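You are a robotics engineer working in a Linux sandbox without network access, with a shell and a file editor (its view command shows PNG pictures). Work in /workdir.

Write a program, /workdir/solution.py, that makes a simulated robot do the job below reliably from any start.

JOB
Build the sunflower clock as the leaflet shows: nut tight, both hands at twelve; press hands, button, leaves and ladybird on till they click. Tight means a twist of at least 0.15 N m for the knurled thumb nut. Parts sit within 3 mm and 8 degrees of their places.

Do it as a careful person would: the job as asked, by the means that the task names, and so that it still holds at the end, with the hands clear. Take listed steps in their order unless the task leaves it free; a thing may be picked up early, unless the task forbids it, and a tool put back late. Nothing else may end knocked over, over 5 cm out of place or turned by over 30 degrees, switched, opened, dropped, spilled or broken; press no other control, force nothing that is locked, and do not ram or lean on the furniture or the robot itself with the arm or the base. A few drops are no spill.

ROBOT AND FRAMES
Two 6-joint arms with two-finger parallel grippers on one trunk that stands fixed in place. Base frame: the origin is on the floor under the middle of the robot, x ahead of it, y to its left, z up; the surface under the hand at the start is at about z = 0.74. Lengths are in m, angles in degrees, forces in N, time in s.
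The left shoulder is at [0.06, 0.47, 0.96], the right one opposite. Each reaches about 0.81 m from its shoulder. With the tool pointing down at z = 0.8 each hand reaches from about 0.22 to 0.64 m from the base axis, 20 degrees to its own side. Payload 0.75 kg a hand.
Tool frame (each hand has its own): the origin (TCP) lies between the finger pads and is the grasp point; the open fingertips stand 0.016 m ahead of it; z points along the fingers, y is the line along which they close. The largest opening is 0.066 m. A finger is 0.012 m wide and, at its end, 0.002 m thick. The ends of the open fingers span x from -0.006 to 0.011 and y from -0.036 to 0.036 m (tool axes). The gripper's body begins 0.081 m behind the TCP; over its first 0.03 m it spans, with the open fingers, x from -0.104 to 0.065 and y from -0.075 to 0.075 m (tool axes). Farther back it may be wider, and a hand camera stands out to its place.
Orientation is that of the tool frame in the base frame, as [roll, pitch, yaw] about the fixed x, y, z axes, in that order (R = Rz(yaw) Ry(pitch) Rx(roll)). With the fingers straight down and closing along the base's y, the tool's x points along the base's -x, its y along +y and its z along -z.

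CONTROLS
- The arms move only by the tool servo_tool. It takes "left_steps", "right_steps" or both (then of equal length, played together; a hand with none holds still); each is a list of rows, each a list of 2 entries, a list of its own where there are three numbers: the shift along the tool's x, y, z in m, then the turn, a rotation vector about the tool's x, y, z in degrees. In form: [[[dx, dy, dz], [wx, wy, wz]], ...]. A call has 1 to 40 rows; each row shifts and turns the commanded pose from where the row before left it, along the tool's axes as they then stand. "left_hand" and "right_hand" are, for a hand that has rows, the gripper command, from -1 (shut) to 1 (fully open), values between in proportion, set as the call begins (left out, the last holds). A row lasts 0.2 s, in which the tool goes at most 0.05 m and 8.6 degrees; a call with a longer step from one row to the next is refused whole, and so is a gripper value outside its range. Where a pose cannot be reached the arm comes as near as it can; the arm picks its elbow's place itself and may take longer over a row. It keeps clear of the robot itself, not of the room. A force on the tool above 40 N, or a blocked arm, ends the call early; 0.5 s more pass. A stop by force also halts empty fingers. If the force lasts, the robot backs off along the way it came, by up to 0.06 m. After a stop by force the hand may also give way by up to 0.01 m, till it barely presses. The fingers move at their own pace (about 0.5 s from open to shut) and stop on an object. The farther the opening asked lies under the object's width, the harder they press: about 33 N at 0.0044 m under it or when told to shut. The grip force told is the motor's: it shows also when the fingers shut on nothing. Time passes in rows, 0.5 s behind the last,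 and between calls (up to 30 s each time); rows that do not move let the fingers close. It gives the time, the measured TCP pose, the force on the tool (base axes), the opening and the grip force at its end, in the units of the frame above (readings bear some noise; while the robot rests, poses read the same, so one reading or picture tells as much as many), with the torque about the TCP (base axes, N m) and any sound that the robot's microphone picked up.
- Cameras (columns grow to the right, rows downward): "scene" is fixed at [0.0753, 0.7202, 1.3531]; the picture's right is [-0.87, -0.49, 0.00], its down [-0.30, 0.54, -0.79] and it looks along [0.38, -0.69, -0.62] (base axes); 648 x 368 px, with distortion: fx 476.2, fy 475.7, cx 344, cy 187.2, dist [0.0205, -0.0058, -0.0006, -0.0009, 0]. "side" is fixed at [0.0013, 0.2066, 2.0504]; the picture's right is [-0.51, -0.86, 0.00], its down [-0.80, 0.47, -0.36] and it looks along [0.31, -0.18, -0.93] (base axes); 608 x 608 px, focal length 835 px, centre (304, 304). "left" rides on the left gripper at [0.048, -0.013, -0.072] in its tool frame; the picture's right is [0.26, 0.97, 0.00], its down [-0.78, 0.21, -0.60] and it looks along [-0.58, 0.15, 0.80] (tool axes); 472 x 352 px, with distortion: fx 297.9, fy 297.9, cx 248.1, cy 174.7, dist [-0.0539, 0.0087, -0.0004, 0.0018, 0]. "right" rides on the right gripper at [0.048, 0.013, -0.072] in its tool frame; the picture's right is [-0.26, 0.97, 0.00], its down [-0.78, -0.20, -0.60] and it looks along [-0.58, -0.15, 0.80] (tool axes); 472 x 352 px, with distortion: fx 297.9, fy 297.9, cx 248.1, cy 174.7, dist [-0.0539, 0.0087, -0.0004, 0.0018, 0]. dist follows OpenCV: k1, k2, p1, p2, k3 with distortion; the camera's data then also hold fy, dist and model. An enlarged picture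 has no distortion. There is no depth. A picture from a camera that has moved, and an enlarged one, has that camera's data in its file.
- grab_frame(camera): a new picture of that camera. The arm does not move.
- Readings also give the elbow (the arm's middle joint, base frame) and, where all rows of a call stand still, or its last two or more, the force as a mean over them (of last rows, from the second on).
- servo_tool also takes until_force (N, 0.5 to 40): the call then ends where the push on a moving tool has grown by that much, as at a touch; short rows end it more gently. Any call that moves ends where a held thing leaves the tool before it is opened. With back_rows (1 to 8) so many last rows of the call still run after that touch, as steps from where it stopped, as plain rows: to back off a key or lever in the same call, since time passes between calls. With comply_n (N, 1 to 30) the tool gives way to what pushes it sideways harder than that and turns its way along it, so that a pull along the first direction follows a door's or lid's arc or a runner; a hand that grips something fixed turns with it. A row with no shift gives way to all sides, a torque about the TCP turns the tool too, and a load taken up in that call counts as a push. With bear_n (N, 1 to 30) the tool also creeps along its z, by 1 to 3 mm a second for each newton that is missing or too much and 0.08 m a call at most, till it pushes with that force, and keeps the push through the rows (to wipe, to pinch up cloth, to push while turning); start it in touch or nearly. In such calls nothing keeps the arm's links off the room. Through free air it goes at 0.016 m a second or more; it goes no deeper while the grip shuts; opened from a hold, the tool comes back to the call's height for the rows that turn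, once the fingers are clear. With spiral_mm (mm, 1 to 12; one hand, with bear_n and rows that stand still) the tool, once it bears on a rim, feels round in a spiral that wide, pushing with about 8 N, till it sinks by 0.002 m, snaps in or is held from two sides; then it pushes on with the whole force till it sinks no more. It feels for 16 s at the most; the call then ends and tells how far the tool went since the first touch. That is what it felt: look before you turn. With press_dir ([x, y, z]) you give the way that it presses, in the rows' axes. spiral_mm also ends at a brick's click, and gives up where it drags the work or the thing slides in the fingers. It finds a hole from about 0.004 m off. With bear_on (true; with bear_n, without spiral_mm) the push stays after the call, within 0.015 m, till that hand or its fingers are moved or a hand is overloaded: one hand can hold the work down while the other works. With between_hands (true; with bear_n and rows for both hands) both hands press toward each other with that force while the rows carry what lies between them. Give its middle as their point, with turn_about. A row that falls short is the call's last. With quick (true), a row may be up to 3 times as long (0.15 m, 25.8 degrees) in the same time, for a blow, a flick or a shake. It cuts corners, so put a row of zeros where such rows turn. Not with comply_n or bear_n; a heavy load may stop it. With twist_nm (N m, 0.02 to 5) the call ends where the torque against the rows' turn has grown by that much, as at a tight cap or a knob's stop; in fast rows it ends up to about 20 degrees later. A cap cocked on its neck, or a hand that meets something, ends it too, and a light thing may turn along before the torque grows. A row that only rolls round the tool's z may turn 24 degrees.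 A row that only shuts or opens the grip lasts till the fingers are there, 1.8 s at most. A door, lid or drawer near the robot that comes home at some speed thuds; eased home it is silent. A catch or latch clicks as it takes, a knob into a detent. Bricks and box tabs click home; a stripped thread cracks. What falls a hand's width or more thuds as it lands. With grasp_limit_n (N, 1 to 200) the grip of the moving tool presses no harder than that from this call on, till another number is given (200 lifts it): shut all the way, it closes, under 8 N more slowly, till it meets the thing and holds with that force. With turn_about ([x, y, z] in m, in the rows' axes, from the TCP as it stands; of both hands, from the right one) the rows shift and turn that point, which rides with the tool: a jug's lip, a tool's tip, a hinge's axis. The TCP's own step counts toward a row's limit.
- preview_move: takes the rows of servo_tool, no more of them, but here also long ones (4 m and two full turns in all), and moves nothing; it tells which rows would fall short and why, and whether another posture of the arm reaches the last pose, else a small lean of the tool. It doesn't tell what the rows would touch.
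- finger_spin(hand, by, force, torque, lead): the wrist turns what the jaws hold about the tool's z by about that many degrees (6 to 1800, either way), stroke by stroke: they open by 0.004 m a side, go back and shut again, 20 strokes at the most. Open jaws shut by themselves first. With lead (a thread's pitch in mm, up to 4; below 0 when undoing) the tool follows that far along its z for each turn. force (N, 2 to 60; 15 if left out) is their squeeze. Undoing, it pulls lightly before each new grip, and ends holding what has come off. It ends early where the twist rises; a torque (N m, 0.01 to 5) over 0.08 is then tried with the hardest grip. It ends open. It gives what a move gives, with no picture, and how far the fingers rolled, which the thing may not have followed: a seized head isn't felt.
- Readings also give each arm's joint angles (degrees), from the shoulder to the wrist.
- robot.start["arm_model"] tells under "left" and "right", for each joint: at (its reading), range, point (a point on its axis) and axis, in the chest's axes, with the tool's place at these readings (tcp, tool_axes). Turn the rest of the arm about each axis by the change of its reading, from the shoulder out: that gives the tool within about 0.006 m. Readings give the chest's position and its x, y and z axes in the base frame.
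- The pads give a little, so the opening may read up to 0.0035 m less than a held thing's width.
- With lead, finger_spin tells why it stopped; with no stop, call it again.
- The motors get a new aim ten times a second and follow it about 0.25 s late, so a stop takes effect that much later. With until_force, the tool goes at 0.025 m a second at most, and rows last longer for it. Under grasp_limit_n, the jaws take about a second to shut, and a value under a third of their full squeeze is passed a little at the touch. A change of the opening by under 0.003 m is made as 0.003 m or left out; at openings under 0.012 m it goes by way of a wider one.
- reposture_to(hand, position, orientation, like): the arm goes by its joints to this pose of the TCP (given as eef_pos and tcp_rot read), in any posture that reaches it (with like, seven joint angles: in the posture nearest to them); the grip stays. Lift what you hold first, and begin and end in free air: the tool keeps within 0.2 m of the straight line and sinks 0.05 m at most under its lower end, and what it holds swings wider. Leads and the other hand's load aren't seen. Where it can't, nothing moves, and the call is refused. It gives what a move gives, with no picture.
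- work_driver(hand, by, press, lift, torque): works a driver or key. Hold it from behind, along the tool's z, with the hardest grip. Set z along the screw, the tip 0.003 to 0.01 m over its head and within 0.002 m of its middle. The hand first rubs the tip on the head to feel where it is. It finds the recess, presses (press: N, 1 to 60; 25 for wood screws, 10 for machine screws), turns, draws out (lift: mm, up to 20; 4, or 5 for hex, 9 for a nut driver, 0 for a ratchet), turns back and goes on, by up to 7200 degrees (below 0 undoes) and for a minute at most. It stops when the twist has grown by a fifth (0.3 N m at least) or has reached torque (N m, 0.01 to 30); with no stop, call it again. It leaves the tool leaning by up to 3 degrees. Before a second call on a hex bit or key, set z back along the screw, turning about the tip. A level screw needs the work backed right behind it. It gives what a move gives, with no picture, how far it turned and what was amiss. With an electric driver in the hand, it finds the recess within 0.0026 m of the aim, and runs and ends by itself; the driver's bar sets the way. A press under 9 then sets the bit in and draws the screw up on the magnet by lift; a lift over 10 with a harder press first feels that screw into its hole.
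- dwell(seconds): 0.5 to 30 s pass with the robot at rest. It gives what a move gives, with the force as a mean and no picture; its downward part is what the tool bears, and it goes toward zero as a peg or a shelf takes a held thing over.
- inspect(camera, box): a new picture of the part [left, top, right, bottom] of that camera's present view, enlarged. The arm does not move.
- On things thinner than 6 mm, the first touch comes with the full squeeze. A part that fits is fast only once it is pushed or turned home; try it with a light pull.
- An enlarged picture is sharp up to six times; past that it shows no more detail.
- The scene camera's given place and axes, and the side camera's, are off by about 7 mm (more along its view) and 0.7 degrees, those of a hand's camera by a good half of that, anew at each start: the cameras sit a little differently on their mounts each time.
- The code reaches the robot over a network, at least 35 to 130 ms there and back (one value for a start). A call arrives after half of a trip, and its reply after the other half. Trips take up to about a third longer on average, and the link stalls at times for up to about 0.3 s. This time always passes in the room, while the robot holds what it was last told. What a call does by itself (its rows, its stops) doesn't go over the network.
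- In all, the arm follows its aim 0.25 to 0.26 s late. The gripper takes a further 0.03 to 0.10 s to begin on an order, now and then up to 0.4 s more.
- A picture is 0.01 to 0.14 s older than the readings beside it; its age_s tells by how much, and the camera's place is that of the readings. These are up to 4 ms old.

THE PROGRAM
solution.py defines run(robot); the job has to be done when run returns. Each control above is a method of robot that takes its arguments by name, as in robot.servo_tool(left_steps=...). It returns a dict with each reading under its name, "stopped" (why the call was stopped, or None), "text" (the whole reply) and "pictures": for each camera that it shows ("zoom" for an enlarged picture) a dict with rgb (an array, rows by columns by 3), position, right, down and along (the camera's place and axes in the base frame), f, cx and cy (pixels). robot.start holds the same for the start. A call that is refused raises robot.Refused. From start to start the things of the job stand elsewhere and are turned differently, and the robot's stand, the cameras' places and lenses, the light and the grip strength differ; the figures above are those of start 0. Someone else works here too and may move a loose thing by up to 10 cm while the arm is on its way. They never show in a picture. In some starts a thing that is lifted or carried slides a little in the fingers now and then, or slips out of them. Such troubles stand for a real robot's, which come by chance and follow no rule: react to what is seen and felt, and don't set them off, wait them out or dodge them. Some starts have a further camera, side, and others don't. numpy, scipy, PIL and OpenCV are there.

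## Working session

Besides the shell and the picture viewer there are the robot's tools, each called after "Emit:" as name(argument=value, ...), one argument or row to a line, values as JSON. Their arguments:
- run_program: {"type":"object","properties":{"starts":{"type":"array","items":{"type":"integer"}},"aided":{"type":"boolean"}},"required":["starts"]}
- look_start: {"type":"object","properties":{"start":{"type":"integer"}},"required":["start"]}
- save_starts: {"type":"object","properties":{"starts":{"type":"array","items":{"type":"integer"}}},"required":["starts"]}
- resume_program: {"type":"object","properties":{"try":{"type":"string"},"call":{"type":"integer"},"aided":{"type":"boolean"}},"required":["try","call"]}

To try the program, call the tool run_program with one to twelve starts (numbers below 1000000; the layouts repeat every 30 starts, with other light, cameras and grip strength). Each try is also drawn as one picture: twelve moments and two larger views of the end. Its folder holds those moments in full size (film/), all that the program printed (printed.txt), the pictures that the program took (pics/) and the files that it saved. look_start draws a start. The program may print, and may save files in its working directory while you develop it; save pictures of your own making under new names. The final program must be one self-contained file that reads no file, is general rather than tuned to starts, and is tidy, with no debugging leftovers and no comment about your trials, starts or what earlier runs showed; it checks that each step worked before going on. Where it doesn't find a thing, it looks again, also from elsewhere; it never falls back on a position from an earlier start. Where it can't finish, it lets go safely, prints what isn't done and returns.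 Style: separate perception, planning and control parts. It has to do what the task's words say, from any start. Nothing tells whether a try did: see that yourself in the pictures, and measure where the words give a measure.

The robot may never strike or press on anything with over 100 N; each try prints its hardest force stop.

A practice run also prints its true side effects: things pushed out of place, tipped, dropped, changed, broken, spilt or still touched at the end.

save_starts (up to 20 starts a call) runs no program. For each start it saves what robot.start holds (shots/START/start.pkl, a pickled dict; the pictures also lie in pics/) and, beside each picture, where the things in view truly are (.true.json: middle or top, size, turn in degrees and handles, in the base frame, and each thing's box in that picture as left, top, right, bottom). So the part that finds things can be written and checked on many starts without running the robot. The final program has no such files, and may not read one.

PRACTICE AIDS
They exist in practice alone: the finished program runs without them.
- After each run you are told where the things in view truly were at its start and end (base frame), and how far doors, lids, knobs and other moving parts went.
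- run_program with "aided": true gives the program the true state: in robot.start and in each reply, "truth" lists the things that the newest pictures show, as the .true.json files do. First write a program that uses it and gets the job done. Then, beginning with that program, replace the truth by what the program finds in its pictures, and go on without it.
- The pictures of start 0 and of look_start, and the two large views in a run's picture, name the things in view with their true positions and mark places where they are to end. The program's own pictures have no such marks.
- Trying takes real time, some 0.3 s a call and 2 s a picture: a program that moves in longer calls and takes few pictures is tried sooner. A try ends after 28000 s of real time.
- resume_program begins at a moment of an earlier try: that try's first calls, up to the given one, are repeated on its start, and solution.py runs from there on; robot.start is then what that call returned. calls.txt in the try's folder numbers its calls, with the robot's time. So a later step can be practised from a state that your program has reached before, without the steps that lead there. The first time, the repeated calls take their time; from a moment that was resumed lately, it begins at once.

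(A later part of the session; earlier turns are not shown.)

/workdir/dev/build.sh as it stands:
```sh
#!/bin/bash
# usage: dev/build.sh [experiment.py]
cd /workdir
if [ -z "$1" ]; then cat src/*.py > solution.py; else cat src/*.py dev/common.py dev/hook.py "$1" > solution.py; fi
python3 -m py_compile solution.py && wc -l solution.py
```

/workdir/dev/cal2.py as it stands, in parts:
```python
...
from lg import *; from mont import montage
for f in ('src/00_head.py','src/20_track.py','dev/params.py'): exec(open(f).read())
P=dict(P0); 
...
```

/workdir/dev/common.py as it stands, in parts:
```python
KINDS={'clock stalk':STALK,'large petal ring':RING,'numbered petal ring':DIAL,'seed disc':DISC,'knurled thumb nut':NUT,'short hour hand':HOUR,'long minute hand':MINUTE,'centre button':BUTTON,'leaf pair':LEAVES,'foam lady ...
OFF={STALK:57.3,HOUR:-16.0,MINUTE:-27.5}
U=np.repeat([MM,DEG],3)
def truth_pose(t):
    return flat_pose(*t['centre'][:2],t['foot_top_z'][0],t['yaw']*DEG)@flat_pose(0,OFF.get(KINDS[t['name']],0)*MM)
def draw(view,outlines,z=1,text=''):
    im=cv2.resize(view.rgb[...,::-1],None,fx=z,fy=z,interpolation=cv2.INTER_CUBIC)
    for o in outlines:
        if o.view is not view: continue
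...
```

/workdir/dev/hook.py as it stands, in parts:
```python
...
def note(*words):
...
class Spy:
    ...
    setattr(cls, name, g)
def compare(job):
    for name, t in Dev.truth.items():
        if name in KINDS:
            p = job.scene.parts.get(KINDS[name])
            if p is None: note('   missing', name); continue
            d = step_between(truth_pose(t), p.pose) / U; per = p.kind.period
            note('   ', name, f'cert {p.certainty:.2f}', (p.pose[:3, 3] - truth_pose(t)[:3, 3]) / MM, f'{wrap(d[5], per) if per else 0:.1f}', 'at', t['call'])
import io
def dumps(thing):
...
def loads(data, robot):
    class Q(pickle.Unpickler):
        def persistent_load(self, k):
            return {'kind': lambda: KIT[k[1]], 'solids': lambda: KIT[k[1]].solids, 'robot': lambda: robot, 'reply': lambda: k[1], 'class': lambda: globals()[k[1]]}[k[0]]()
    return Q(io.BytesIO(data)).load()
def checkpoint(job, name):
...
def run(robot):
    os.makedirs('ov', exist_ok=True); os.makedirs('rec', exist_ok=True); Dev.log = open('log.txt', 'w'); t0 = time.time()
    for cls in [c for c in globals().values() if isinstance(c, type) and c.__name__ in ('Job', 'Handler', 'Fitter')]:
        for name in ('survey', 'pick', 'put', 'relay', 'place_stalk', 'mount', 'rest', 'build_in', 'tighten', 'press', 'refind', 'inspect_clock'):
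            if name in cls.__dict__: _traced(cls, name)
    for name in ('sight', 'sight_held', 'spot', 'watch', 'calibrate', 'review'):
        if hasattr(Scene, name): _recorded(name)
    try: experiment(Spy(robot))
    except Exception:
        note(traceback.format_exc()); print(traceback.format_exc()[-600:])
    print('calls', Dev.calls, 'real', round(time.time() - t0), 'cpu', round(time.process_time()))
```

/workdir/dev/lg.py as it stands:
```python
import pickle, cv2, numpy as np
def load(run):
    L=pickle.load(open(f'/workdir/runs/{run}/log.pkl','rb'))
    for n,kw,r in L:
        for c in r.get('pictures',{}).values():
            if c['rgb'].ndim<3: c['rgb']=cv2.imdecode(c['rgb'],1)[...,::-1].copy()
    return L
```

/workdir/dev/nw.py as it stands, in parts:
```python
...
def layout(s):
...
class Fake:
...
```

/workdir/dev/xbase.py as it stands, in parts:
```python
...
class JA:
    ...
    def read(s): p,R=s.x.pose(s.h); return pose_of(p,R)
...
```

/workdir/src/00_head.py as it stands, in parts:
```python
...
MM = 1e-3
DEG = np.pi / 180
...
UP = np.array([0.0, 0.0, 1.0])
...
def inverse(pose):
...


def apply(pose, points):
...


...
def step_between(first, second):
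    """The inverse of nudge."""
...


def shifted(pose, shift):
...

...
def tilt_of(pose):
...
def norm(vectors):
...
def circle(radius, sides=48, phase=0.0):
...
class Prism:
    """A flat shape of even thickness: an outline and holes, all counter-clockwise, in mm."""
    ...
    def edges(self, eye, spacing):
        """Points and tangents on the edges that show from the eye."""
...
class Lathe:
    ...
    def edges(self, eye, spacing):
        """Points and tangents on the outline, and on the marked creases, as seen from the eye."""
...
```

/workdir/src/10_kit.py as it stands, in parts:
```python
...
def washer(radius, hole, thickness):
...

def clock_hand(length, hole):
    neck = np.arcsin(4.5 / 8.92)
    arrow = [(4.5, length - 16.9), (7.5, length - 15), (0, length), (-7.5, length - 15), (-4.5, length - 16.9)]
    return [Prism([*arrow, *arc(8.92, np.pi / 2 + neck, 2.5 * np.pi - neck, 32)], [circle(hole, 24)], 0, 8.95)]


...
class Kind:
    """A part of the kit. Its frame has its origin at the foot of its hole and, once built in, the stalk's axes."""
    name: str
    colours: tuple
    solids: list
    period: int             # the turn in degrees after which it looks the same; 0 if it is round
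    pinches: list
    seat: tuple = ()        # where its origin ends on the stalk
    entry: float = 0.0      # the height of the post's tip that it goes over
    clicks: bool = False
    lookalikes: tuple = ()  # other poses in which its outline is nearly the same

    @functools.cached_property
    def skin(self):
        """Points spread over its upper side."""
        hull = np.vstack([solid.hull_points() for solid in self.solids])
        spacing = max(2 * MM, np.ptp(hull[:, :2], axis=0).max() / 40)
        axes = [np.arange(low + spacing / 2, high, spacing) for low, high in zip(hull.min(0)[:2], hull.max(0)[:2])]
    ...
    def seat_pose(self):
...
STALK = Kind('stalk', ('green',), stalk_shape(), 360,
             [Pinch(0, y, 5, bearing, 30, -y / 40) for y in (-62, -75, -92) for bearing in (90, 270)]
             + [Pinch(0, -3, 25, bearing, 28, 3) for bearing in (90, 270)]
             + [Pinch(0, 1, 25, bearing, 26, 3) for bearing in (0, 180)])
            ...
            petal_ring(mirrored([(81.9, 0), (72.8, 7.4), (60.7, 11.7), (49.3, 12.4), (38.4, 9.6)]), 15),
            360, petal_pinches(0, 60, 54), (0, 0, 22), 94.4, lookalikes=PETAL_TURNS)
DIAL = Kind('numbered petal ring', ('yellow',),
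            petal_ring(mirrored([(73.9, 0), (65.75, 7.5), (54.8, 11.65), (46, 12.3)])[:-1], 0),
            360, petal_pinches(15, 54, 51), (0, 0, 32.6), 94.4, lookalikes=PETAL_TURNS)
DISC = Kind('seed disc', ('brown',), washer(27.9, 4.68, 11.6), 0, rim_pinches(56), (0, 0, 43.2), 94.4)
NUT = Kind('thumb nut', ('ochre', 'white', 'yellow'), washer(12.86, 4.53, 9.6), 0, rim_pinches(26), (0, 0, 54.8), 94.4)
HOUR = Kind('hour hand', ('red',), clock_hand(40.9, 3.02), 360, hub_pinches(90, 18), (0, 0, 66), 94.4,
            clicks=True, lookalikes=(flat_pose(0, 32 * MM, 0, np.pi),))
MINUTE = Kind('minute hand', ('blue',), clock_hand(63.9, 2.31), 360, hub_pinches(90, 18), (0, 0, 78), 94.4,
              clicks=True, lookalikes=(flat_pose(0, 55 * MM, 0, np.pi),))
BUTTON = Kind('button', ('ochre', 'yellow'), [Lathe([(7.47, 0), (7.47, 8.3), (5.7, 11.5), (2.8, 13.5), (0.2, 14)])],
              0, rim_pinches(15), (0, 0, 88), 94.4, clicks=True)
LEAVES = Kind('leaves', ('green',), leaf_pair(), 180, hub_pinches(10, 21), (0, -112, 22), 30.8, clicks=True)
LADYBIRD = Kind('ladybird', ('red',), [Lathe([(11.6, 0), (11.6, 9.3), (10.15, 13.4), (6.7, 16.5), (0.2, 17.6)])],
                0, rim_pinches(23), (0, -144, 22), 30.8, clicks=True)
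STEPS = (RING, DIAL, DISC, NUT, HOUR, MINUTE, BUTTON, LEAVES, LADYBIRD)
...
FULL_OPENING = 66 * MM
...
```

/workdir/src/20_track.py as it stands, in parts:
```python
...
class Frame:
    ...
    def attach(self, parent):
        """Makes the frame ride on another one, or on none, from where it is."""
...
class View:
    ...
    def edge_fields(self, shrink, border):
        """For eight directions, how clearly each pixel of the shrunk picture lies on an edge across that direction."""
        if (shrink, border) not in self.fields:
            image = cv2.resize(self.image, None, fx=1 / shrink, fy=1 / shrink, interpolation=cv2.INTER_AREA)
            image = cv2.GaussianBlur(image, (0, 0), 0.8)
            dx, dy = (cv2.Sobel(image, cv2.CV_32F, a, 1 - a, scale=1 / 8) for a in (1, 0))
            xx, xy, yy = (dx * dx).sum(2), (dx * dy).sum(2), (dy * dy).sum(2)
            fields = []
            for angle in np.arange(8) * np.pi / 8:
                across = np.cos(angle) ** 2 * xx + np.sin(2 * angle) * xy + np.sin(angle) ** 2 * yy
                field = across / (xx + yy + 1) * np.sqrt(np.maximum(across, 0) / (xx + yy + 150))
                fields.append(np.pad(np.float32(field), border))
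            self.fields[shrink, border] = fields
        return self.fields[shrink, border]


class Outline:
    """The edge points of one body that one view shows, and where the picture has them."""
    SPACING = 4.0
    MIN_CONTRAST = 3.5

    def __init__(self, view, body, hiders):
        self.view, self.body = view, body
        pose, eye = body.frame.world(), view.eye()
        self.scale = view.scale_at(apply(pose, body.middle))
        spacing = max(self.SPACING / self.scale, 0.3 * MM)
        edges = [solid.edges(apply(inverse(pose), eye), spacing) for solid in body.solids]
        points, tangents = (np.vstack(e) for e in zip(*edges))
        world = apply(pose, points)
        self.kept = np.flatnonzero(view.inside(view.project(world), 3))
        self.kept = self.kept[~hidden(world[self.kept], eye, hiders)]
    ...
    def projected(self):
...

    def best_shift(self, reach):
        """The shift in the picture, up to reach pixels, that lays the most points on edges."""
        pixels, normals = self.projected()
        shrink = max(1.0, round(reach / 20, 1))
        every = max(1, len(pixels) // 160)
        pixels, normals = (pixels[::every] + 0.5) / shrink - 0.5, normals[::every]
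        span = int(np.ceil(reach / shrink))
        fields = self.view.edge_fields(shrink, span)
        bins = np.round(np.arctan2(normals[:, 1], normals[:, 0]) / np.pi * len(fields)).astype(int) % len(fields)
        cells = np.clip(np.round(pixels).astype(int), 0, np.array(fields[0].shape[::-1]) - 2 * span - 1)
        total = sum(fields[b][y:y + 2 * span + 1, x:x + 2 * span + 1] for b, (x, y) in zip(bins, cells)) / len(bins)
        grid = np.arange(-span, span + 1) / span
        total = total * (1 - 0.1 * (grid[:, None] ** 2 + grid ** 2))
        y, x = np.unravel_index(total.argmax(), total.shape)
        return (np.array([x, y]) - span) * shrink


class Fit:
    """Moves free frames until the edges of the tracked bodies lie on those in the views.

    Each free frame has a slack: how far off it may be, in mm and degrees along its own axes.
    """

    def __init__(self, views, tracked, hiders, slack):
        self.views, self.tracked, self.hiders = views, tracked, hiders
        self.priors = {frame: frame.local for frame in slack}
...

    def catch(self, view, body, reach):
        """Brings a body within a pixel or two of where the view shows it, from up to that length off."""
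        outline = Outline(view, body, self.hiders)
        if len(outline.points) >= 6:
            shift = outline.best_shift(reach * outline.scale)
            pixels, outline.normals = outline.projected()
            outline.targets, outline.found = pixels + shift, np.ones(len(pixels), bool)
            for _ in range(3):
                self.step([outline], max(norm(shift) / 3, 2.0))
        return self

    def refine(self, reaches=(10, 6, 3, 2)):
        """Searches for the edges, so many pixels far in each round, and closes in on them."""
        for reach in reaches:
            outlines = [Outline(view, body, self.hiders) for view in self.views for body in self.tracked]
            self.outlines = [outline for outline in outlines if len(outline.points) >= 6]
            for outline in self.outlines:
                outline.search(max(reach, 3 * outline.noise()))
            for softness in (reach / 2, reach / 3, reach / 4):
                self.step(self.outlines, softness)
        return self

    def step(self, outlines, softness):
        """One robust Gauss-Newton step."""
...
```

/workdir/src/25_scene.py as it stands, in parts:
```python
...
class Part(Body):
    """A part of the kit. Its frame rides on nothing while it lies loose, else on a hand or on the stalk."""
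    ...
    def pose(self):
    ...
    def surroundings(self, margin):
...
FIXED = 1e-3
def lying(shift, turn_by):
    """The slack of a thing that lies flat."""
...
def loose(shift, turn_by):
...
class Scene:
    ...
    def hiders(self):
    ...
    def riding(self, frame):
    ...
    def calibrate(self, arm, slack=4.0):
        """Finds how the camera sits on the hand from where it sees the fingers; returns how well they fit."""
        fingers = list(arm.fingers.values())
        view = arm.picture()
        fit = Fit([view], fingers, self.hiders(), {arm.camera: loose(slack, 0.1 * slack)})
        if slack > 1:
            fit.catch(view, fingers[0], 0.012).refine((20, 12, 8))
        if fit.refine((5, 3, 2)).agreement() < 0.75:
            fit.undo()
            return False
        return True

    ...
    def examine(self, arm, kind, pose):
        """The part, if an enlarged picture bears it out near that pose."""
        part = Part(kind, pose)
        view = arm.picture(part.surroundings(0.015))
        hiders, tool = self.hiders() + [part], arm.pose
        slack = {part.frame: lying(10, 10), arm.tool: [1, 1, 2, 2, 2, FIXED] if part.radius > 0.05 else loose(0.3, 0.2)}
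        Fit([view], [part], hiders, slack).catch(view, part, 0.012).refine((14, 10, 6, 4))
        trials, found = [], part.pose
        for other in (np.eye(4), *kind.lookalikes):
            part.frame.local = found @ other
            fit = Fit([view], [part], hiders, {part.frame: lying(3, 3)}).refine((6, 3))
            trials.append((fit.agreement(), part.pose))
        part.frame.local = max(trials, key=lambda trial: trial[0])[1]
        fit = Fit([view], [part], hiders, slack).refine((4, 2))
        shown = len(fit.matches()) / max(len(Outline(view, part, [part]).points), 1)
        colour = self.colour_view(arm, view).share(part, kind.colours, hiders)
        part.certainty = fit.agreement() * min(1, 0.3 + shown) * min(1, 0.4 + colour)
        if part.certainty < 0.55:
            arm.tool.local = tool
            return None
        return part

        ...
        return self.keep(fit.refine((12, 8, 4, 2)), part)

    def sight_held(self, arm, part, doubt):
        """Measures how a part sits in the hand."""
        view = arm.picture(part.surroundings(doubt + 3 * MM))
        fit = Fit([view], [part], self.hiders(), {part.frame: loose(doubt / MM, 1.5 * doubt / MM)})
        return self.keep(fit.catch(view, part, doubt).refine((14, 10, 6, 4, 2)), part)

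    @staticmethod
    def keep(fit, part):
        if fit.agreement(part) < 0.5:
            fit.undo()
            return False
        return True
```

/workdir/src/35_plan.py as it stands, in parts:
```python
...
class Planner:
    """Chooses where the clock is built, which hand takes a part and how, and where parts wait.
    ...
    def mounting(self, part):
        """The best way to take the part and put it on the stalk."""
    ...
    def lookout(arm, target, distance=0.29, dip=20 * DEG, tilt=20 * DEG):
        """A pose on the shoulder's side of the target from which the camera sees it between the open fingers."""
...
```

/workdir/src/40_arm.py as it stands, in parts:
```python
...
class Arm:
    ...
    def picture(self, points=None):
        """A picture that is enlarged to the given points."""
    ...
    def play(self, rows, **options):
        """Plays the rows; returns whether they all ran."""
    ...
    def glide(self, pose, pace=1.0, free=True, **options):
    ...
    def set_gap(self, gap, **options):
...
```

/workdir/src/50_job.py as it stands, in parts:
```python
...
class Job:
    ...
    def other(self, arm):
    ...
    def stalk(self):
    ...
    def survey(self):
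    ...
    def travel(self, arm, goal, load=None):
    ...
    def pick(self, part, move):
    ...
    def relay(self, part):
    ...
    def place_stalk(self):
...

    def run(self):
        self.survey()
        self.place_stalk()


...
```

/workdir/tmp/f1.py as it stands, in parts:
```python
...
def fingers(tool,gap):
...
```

View /workdir/tmp/a.png

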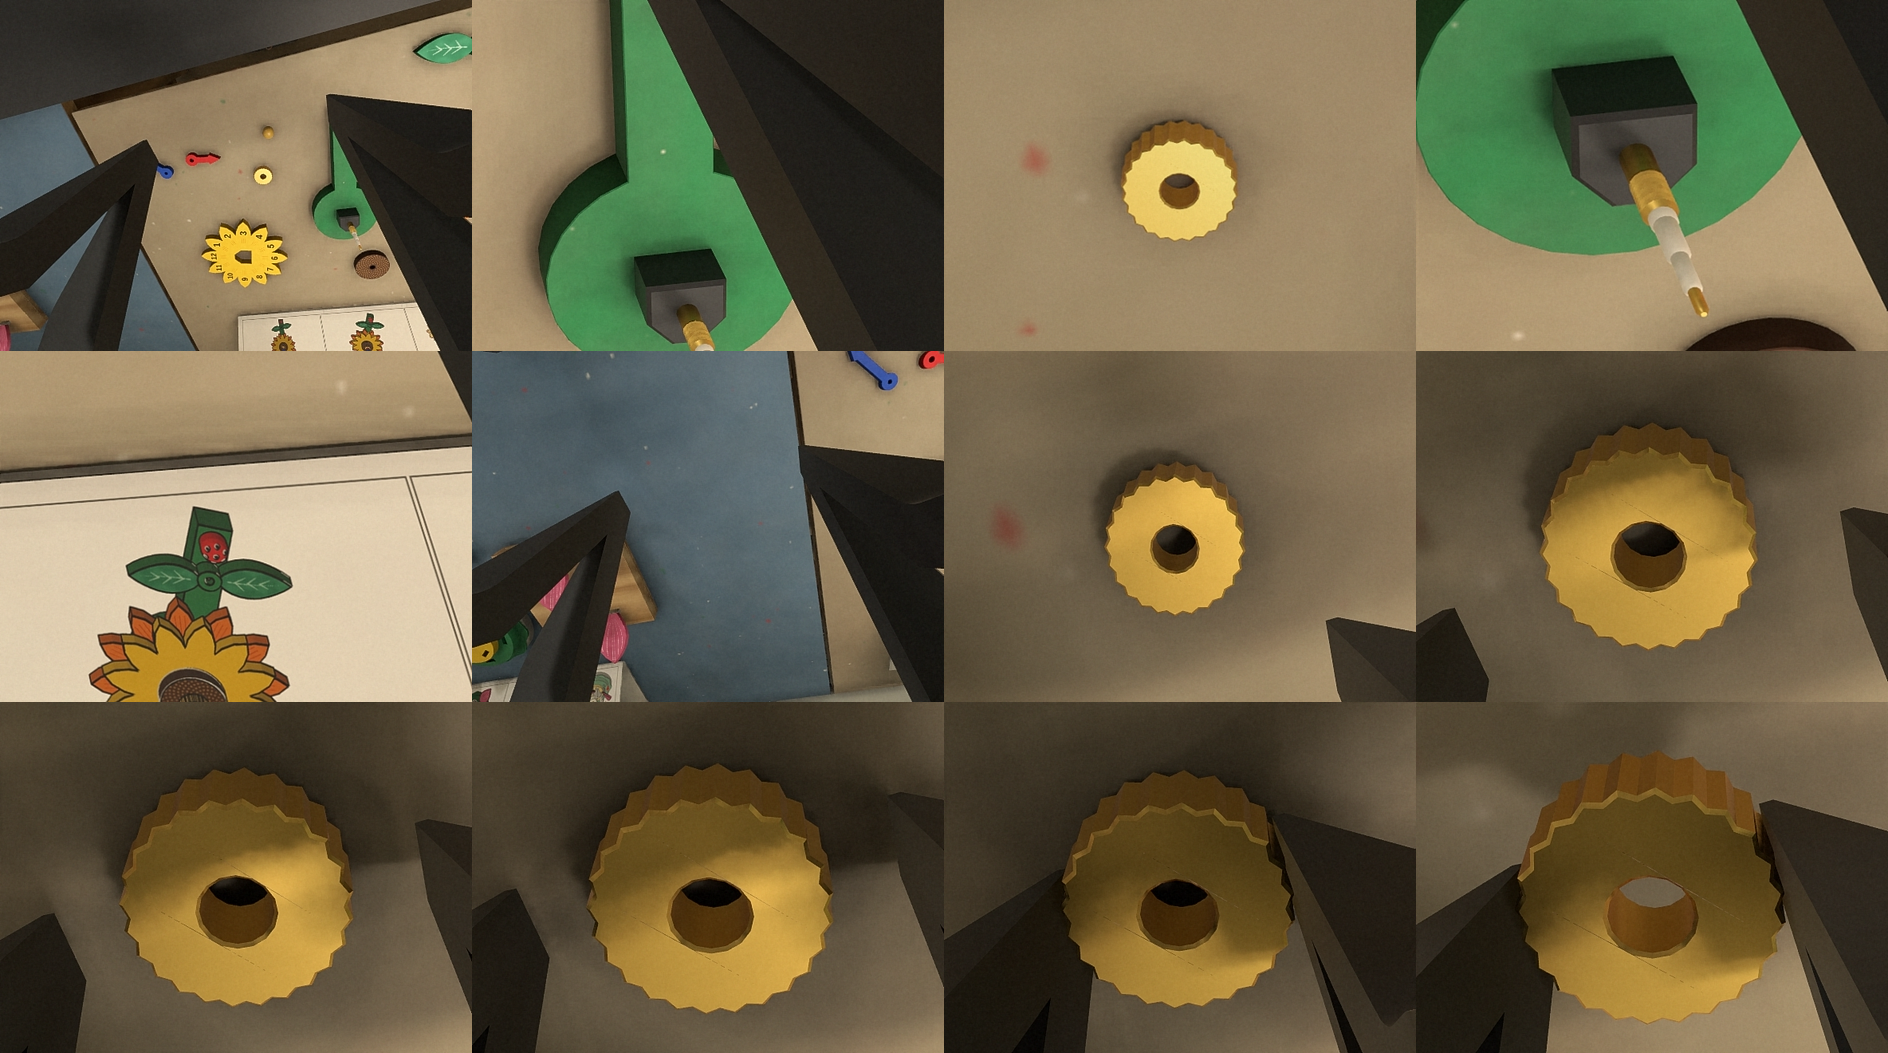

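```bash
cd /workdir; python3 - <<'E'
p='src/10_kit.py'; s=open(p).read()
s=s.replace("""def clock_hand(""","""def knurled_washer():
    teeth = circle(1, 48) * np.tile([13.4, 12.4], 24)[:, None]
    return [Prism(teeth, [circle(4.53, 24)], 0, 9.6)]


def clock_hand(""")
s=s.replace("washer(12.86, 4.53, 9.6), 0,","knurled_washer(), 0,")
s=s.replace("""    entry: float = 0.0      # the height of the post's tip that it goes over
""","""    gates: tuple = ()       # on its way down: the height of each tip or shoulder, and how well it must be centred there
""")
s=s.replace("(0, 0, 22), 94.4,","(0, 0, 22), ((94.4, 5), (43, 1.0)),").replace("(0, 0, 32.6), 94.4,","(0, 0, 32.6), ((94.4, 5), (43, 1.0)),")
s=s.replace("(0, 0, 43.2), 94.4)","(0, 0, 43.2),\n            ((94.4, 2), (77.8, 1.5), (64, 0.8)))")
s=s.replace("(0, 0, 54.8), 94.4)","(0, 0, 54.8),\n           ((94.4, 2), (77.8, 1.5), (64, 0.7)))")
s=s.replace("(0, 0, 66), 94.4,","(0, 0, 66),\n            ((94.4, 1.2), (88.2, 0.9), (77.8, 0.5)),").replace("(0, 0, 78), 94.4,","(0, 0, 78),\n              ((94.4, 0.9), (88.2, 0.5)),")
s=s.replace("(0, 0, 88), 94.4,","(0, 0, 88), ((94.4, 0.5),),").replace("(0, -112, 22), 30.8,","(0, -112, 22), ((30.8, 0.9),),").replace("(0, -144, 22), 30.8,","(0, -144, 22), ((30.8, 0.9),),")
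open(p,'w').write(s)

p='src/20_track.py'; s=open(p).read()
i=s.index("    def best_shift"); j=s.index("class Fit:")
s=s[:i].rstrip()+"\n\n\n"+s[j:]
s=s.replace("""        return self.fields[shrink, border]
""","""        return self.fields[shrink, border]

    def best_shift(self, pixels, normals, reach):
        \"\"\"The shift, up to reach pixels, that lays the most of these points on edges.\"\"\"
        shrink = max(1.0, round(reach / 20, 1))
        every = max(1, len(pixels) // 160)
        pixels, normals = (pixels[::every] + 0.5) / shrink - 0.5, normals[::every]
        span = int(np.ceil(reach / shrink))
        fields = self.edge_fields(shrink, span)
        bins = np.round(np.arctan2(normals[:, 1], normals[:, 0]) / np.pi * len(fields)).astype(int) % len(fields)
        cells = np.clip(np.round(pixels).astype(int), 0, np.array(fields[0].shape[::-1]) - 2 * span - 1)
        total = sum(fields[b][y:y + 2 * span + 1, x:x + 2 * span + 1] for b, (x, y) in zip(bins, cells)) / len(bins)
        grid = np.arange(-span, span + 1) / span
        total = total * (1 - 0.1 * (grid[:, None] ** 2 + grid ** 2))
        y, x = np.unravel_index(total.argmax(), total.shape)
        return (np.array([x, y]) - span) * shrink
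""")
i=s.index("    def catch("); j=s.index("    def refine(")
s=s[:i]+'''    def visible(self, views, bodies):
        outlines = [Outline(view, body, self.hiders) for view in views for body in bodies]
        return [outline for outline in outlines if len(outline.points) >= 6]

    def catch(self, view, bodies, reach):
        """Brings bodies that keep together within a pixel or two of where the view shows them, from that far off."""
        outlines = self.visible([view], bodies)
        if outlines:
            pixels, normals = (np.vstack(values) for values in zip(*(outline.projected() for outline in outlines)))
            shift = view.best_shift(pixels, normals, reach * outlines[0].scale)
            for outline in outlines:
                pixels, outline.normals = outline.projected()
                outline.targets, outline.found = pixels + shift, np.ones(len(pixels), bool)
            for _ in range(3):
                self.step(outlines, max(norm(shift) / 3, 2.0))
        return self

'''+s[j:]
s=s.replace("""            outlines = [Outline(view, body, self.hiders) for view in self.views for body in self.tracked]
            self.outlines = [outline for outline in outlines if len(outline.points) >= 6]
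""","""            self.outlines = self.visible(self.views, self.tracked)
""")
open(p,'w').write(s)

p='src/25_scene.py'; s=open(p).read()
s=s.replace("fit.catch(view, fingers[0], 0.012)","fit.catch(view, fingers[:1], 0.012)").replace("catch(view, part,","catch(view, [part],")
s=s.replace('''    @staticmethod
    def keep(''','''    def clock(self):
        """The stalk and what is on it."""
        return [self.parts[STALK], *self.riding(self.parts[STALK].frame)]

    def sight_clock(self, arm, doubt):
        """Measures where a hand that has come from afar is, from the whole clock."""
        clock = self.clock()
        view = arm.picture(np.vstack([part.surroundings(doubt) for part in clock]))
        fit = Fit([view], clock, self.hiders(), {arm.tool: loose(doubt / MM / 3, 1), clock[0].frame: lying(1, 1)})
        return self.keep(fit.catch(view, clock, doubt).refine((12, 8, 4, 2)), None)

    def watch(self, builder, observer, part, slack):
        """Measures a part against the clock, from the hand that handles it and from the side."""
        clock = self.clock()
        post = clock[0].pose @ part.kind.seat_pose()
        around = apply(post, np.c_[circle(0.032, 8), np.zeros(8)])
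        near = [point + offset for point in (post[:3, 3], part.pose[:3, 3]) for offset in (-0.015 * UP, 0.02 * UP)]
        views = [builder.picture(np.vstack([around, around - 0.02 * UP, part.surroundings(3 * MM)])),
                 observer.picture(np.vstack([around, near]))]
        slacks = {built.frame: loose(0.1, 0.1) for built in clock[1:]}
        slacks.update({clock[0].frame: [1, 1, FIXED, 0.2, 0.2, 0.5], part.frame: slack,
                       builder.tool: loose(1, 0.5), observer.tool: loose(0.2, 0.05)})
        fit = Fit(views, [part, *(built for built in clock if built is not part)], self.hiders(), slacks)
        return self.keep(fit.refine((12, 7, 4, 2)), None)

    @staticmethod
    def keep(''')
open(p,'w').write(s)

p='src/50_job.py'; s=open(p).read()
s=s.replace('''    def run(self):
''','''    def offset(self, part, seat):
        """Where the part is from its seat, which is given on the stalk."""
        return step_between(self.stalk.pose @ seat, part.pose)

    def hover(self, arm, part, seat, height):
        """The tool's pose that has the part over its seat, at that height on the stalk."""
        return self.stalk.pose @ shifted(seat, (height - seat[2, 3]) * UP) @ inverse(part.frame.local)

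    def look(self, arm, part, seat):
        seen = self.scene.watch(arm, self.other(arm), part, loose(0.3, 0.5))
        offset = self.offset(part, seat)
        note('offset', seen, offset / U, 'height', (offset[2] + seat[2, 3]) / MM, 'stalk', self.stalk.pose[:3, 3] / MM, tilt_of(self.stalk.pose) / DEG)
        return offset

    def mount(self, part, move):
        arm, observer, kind = move.arm, self.other(move.arm), part.kind
        seat = inverse(self.stalk.pose) @ move.goal
        self.pick(part, move)
        self.travel(arm, self.hover(arm, part, seat, (kind.gates[0][0] + 18) * MM), part)
        self.scene.sight_held(arm, part, 2 * MM)
        self.scene.sight_clock(arm, 12 * MM)
        observer.set_gap(FULL_OPENING)
        self.travel(observer, Planner.lookout(observer, (self.stalk.pose @ seat)[:3, 3] + 0.015 * UP))
        self.scene.sight_clock(observer, 15 * MM)
        self.look(arm, part, seat)
        for gate, tolerance in kind.gates:
            for attempt in range(9):
                arm.glide(self.hover(arm, part, seat, (gate + max(2.0, 6 - 2 * attempt)) * MM))
                offset = self.look(arm, part, seat)
                if attempt > 0 and norm(offset[:2]) < tolerance * MM:
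                    break
            arm.glide(self.hover(arm, part, seat, (gate - 3) * MM), free=False)
            self.look(arm, part, seat)
        checkpoint(self, 'gate_' + kind.name.split()[0])
        self.finish(arm, part, seat, move)

    def finish(self, arm, part, seat, move):
        kind = part.kind
        if kind is not NUT:
            arm.glide(self.hover(arm, part, seat, seat[2, 3] + 2 * MM), free=False)
            self.look(arm, part, seat)
            arm.glide(self.hover(arm, part, seat, seat[2, 3] - 2 * MM), free=False)
            self.look(arm, part, seat)
        if kind.clicks:
            arm.play([[[0, 0, 0], [0, 0, 0]]] * 15, bear_n=20)
            arm.command = arm.joints
            self.look(arm, part, seat)
        arm.set_gap(move.pinch.width * MM + 8 * MM)
        part.frame.attach(self.stalk.frame)
        arm.glide(shifted(arm.pose, 0.03 * UP))
        self.scene.watch(arm, self.other(arm), part, loose(2, 2))
        note('placed', self.offset(part, seat) / U)
        compare(self, [kind, STALK])

    def build_in(self, part):
        for attempt in range(4):
            move = self.planner.mounting(part)
            if move and move.cost < 7 + 2 * attempt:
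                break
            self.relay(part)
        self.mount(part, move)

    def run(self):
''')
open(p,'w').write(s)
p='dev/hook.py'; s=open(p).read()
s=s.replace("def compare(job):","def compare(job, kinds=None):").replace("        if name in KINDS:\n","        if name in KINDS and (kinds is None or KINDS[name] in kinds):\n").replace("'at', t['call'])","'at', t['call'], t['centre'], t['foot_top_z'], 'tilt', t['tilt'])")
s=s.replace("('sight', 'sight_held',","('sight', 'sight_clock', 'sight_held',")
open(p,'w').write(s)
E
cat > dev/x1.py <<'E'
def experiment(robot):
    job = Job(robot); job.VIEWPOINTS=job.VIEWPOINTS[:1]; job.survey(); compare(job); checkpoint(job,'survey')
    job.place_stalk(); checkpoint(job,'stalk')
    for kind in STEPS[:4]:
        job.build_in(job.scene.parts[kind]); checkpoint(job,kind.name.split()[0])
E
dev/build.sh dev/x1.py
```

```text
1749 solution.py
```

Emit:
run_program(
  starts=[0,3,8],
  aided=true,
)

```text
start 0: the program ran to its end; ended at 1 s after 1 calls; force stops 0; side effects: none; picture: runs/012_start0/film.png
truly, at the start (base frame, m): clock stalk middle [0.336, 0.065, 0.787], turned -93.0 degrees; large petal ring middle [0.523, 0.279, 0.745], turned -100.0 degrees; numbered petal ring middle [0.485, -0.177, 0.745], turned 172.0 degrees; seed disc middle [0.336, 0.168, 0.746], turned -102.0 degrees; knurled thumb nut middle [0.376, -0.042, 0.745], turned 170.0 degrees; short hour hand middle [0.286, -0.139, 0.745], turned 30.0 degrees; long minute hand middle [0.371, -0.207, 0.745], turned -9.0 degrees; centre button middle [0.248, -0.061, 0.747], turned 34.0 degrees; leaf pair middle [0.318, 0.29, 0.746], turned -66.0 degrees; foam ladybird middle [0.263, 0.183, 0.749], turned -142.0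 degrees; spire middle [0.282, 0.435, 0.758], turned -90.0 degrees
truly, at the end (base frame, m): clock stalk middle [0.336, 0.065, 0.787], turned -93.0 degrees; large petal ring middle [0.523, 0.279, 0.745], turned -100.0 degrees; numbered petal ring middle [0.485, -0.177, 0.745], turned 172.0 degrees; seed disc middle [0.336, 0.168, 0.746], turned -102.0 degrees; knurled thumb nut middle [0.376, -0.042, 0.745], turned 170.0 degrees; short hour hand middle [0.286, -0.139, 0.745], turned 30.0 degrees; long minute hand middle [0.371, -0.207, 0.745], turned -9.0 degrees; centre button middle [0.248, -0.061, 0.747], turned 34.0 degrees; leaf pair middle [0.318, 0.29, 0.746], turned -66.0 degrees; foam ladybird middle [0.263, 0.183, 0.749], turned -142.0 degrees; spire middle [0.282, 0.435, 0.758], turned -90.0 degrees
  state = dumps((self, a, k)); Dev.shots = []; first = Dev.calls + 1
  File "solution.py", line 1713, in dumps
    f = io.BytesIO(); P(f).dump(thing); return f.getvalue()
                      ~~~~~~~~~^^^^^^^
  File "solution.py", line 1708, in persistent_id
    if isinstance(o, dict) and 'clock' in o and 'text' in o: return ('reply', {k: v for k, v in o.items() if k not in ('pictures', 'truth', 'arm_model')})
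                                                                                                ~~~~~~~^^
RecursionError: maximum recursion depth exceeded while calling a Python object

calls 1 real 0 cpu 0

start 3: the program ran to its end; ended at 1 s after 1 calls; force stops 0; side effects: none; picture: runs/012_start3/film.png
truly, at the start (base frame, m): clock stalk middle [0.373, 0.063, 0.787], turned -95.0 degrees; large petal ring middle [0.411, 0.26, 0.745], turned 81.0 degrees; numbered petal ring middle [0.491, -0.115, 0.745], turned 167.0 degrees; seed disc middle [0.554, 0.093, 0.746], turned 77.0 degrees; knurled thumb nut middle [0.347, -0.049, 0.745], turned -138.0 degrees; short hour hand middle [0.303, -0.127, 0.745], turned -10.0 degrees; long minute hand middle [0.291, -0.206, 0.745], turned 133.0 degrees; centre button middle [0.285, -0.028, 0.747], turned 41.0 degrees; leaf pair middle [0.238, 0.227, 0.746], turned -108.0 degrees; foam ladybird middle [0.302, 0.392, 0.749], turned 83.0 degrees; spire middle [0.282, 0.435, 0.758], turned -90.0 degrees
truly, at the end (base frame, m): clock stalk middle [0.373, 0.063, 0.787], turned -95.0 degrees; large petal ring middle [0.411, 0.26, 0.745], turned 81.0 degrees; numbered petal ring middle [0.491, -0.115, 0.745], turned 167.0 degrees; seed disc middle [0.554, 0.093, 0.746], turned 77.0 degrees; knurled thumb nut middle [0.347, -0.049, 0.745], turned -138.0 degrees; short hour hand middle [0.303, -0.127, 0.745], turned -10.0 degrees; long minute hand middle [0.291, -0.206, 0.745], turned 133.0 degrees; centre button middle [0.285, -0.028, 0.747], turned 41.0 degrees; leaf pair middle [0.238, 0.227, 0.746], turned -108.0 degrees; foam ladybird middle [0.302, 0.392, 0.749], turned 83.0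 degrees; spire middle [0.282, 0.435, 0.758], turned -90.0 degrees
  state = dumps((self, a, k)); Dev.shots = []; first = Dev.calls + 1
  File "solution.py", line 1713, in dumps
    f = io.BytesIO(); P(f).dump(thing); return f.getvalue()
                      ~~~~~~~~~^^^^^^^
  File "solution.py", line 1708, in persistent_id
    if isinstance(o, dict) and 'clock' in o and 'text' in o: return ('reply', {k: v for k, v in o.items() if k not in ('pictures', 'truth', 'arm_model')})
                                                                                                ~~~~~~~^^
RecursionError: maximum recursion depth exceeded while calling a Python object

calls 1 real 0 cpu 0

start 8: the program ran to its end; ended at 1 s after 1 calls; force stops 0; side effects: none; picture: runs/012_start8/film.png
truly, at the start (base frame, m): clock stalk middle [0.333, 0.072, 0.787], turned 96.0 degrees; large petal ring middle [0.53, 0.242, 0.745], turned -72.0 degrees; numbered petal ring middle [0.531, -0.153, 0.745], turned -174.0 degrees; seed disc middle [0.517, 0.086, 0.746], turned 32.0 degrees; knurled thumb nut middle [0.303, -0.045, 0.745], turned 1.0 degrees; short hour hand middle [0.352, -0.06, 0.745], turned -163.0 degrees; long minute hand middle [0.373, -0.17, 0.745], turned 132.0 degrees; centre button middle [0.614, 0.006, 0.747], turned 47.0 degrees; leaf pair middle [0.298, 0.291, 0.746], turned -29.0 degrees; foam ladybird middle [0.509, -0.027, 0.749], turned -62.0 degrees; spire middle [0.282, 0.435, 0.758], turned -90.0 degrees; onion dome middle [0.332, 0.505, 0.77], turned -90.0 degrees
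truly, at the end (base frame, m): clock stalk middle [0.333, 0.072, 0.787], turned 96.0 degrees; large petal ring middle [0.53, 0.242, 0.745], turned -72.0 degrees; numbered petal ring middle [0.531, -0.153, 0.745], turned -174.0 degrees; seed disc middle [0.517, 0.086, 0.746], turned 32.0 degrees; knurled thumb nut middle [0.303, -0.045, 0.745], turned 1.0 degrees; short hour hand middle [0.352, -0.06, 0.745], turned -163.0 degrees; long minute hand middle [0.373, -0.17, 0.745], turned 132.0 degrees; centre button middle [0.614, 0.006, 0.747], turned 47.0 degrees; leaf pair middle [0.298, 0.291, 0.746], turned -29.0 degrees; foam ladybird middle [0.509, -0.027, 0.749], turned -62.0 degrees; spire middle [0.282, 0.435, 0.758], turned -90.0 degrees; onion dome middle [0.332, 0.505, 0.77], turned -90.0 degrees
  state = dumps((self, a, k)); Dev.shots = []; first = Dev.calls + 1
  File "solution.py", line 1713, in dumps
    f = io.BytesIO(); P(f).dump(thing); return f.getvalue()
                      ~~~~~~~~~^^^^^^^
  File "solution.py", line 1708, in persistent_id
    if isinstance(o, dict) and 'clock' in o and 'text' in o: return ('reply', {k: v for k, v in o.items() if k not in ('pictures', 'truth', 'arm_model')})
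                                                                                                ~~~~~~~^^
RecursionError: maximum recursion depth exceeded while calling a Python object

calls 1 real 0 cpu 0
```

```bash
cd /workdir; sed -i "s/return ('reply', {k: v for k, v in o.items() if k not in ('pictures', 'truth', 'arm_model')})/return ('reply', repr({k: v for k, v in o.items() if k in ('stopped', 'text')}))/; s/'reply': lambda: k\[1\]/'reply': lambda: eval(k[1])/" dev/hook.py
cat > tmp/t1.py <<'E'
exec(open('/workdir/dev/nw.py').read())
r=Fake(3); r.Refused=None; job=Job(Spy(r))
for n,t in layout(3).items():
    if n in KINDS: job.scene.parts[KINDS[n]]=Part(KINDS[n],truth_pose(t))
job.planner=Planner(job.scene)
d=dumps(job); print(len(d)); j=loads(d,None); print(j.stalk.pose, j.stalk.solids is STALK.solids)
E
python3 tmp/t1.py; dev/build.sh dev/x1.py
```

```text
80248
[[-0.09  1.    0.    0.43]
 [-1.   -0.09  0.    0.06]
 [ 0.    0.    1.    0.74]
 [ 0.    0.    0.    1.  ]] True
1749 solution.py
```

Emit:
run_program(
  starts=[3,8],
  aided=true,
)

```text
start 3: the program ran to its end; ended at 78 s after 107 calls; force stops 0; side effects: none; picture: runs/013_start3/film.png
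truly, at the start (base frame, m): clock stalk middle [0.373, 0.063, 0.787], turned -95.0 degrees; large petal ring middle [0.411, 0.26, 0.745], turned 81.0 degrees; numbered petal ring middle [0.491, -0.115, 0.745], turned 167.0 degrees; seed disc middle [0.554, 0.093, 0.746], turned 77.0 degrees; knurled thumb nut middle [0.347, -0.049, 0.745], turned -138.0 degrees; short hour hand middle [0.303, -0.127, 0.745], turned -10.0 degrees; long minute hand middle [0.291, -0.206, 0.745], turned 133.0 degrees; centre button middle [0.285, -0.028, 0.747], turned 41.0 degrees; leaf pair middle [0.238, 0.227, 0.746], turned -108.0 degrees; foam ladybird middle [0.302, 0.392, 0.749], turned 83.0 degrees; spire middle [0.282, 0.435, 0.758], turned -90.0 degrees
truly, at the end (base frame, m): clock stalk middle [0.31, 0.128, 0.787], turned -97.0 degrees; large petal ring middle [0.411, 0.26, 0.745], turned 81.0 degrees; numbered petal ring middle [0.491, -0.115, 0.745], turned 167.0 degrees; seed disc middle [0.554, 0.093, 0.746], turned 77.0 degrees; knurled thumb nut middle [0.251, 0.012, 0.745], turned -126.0 degrees; short hour hand middle [0.303, -0.127, 0.745], turned -10.0 degrees; long minute hand middle [0.291, -0.206, 0.745], turned 133.0 degrees; centre button middle [0.285, -0.028, 0.747], turned 41.0 degrees; leaf pair middle [0.238, 0.227, 0.746], turned -108.0 degrees; foam ladybird middle [0.302, 0.392, 0.749], turned 83.0 degrees; lotus petal middle [0.458, -0.599, 0.788], turned -90.0 degrees; lotus petal middle [0.458, -0.675, 0.788], turned -90.0 degrees; leaflet middle [0.754, 0.036, 0.873], turned -93.0 degrees; lotus petal middle [0.458, -0.751, 0.788], turned -90.0 degrees; spire middle [0.282, 0.435, 0.758], turned -90.0 degrees; lotus petal middle [0.578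, -0.633, 0.788], turned -90.0 degrees
line 1747, in experiment
    job.place_stalk(); checkpoint(job,'stalk')
    ~~~~~~~~~~~~~~~^^
  File "solution.py", line 1689, in g
    try: return f(self, *a, **k)
                ~^^^^^^^^^^^^^^^
  File "solution.py", line 1553, in place_stalk
    self.shift(stalk, move)
    ~~~~~~~~~~^^^^^^^^^^^^^
  File "solution.py", line 1533, in shift
    self.pick(part, move)
    ~~~~~~~~~^^^^^^^^^^^^
  File "solution.py", line 1689, in g
    try: return f(self, *a, **k)
                ~^^^^^^^^^^^^^^^
  File "solution.py", line 1499, in pick
    raise Setback('not seen')
<run_path>.Setback: not seen

calls 107 real 65 cpu 13

start 8: the program ran to its end; ended at 374 s after 494 calls; force stops 1, the hardest at 40 N; side effects: none; picture: runs/013_start8/film.png
truly, at the start (base frame, m): clock stalk middle [0.333, 0.072, 0.787], turned 96.0 degrees; large petal ring middle [0.53, 0.242, 0.745], turned -72.0 degrees; numbered petal ring middle [0.531, -0.153, 0.745], turned -174.0 degrees; seed disc middle [0.517, 0.086, 0.746], turned 32.0 degrees; knurled thumb nut middle [0.303, -0.045, 0.745], turned 1.0 degrees; short hour hand middle [0.352, -0.06, 0.745], turned -163.0 degrees; long minute hand middle [0.373, -0.17, 0.745], turned 132.0 degrees; centre button middle [0.614, 0.006, 0.747], turned 47.0 degrees; leaf pair middle [0.298, 0.291, 0.746], turned -29.0 degrees; foam ladybird middle [0.509, -0.027, 0.749], turned -62.0 degrees; spire middle [0.282, 0.435, 0.758], turned -90.0 degrees; onion dome middle [0.332, 0.505, 0.77], turned -90.0 degrees
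truly, at the end (base frame, m): clock stalk middle [0.3, 0.058, 0.787], turned -172.0 degrees; large petal ring middle [0.308, 0.002, 0.767], turned -172.0 degrees; numbered petal ring middle [0.543, -0.142, 0.745], turned -173.0 degrees; seed disc middle [0.517, 0.086, 0.746], turned 32.0 degrees; knurled thumb nut middle [0.307, 0.002, 0.806], turned 129.0 degrees; short hour hand middle [0.394, -0.095, 0.745], turned -144.0 degrees; long minute hand middle [0.373, -0.17, 0.745], turned 132.0 degrees; centre button middle [0.614, 0.006, 0.747], turned 47.0 degrees; leaf pair middle [0.298, 0.291, 0.746], turned -29.0 degrees; foam ladybird middle [0.509, -0.027, 0.749], turned -62.0 degrees; pavilion roof middle [0.482, 0.495, 0.763], turned -86.0 degrees; onion dome middle [0.332, 0.505, 0.77], turned -90.0 degrees; spire middle [0.282, 0.435, 0.758], turned -90.0 degrees; leaflet middle [0.772, -0.027, 0.873], turned -92.0 degrees
calls 494 real 300 cpu 54
```

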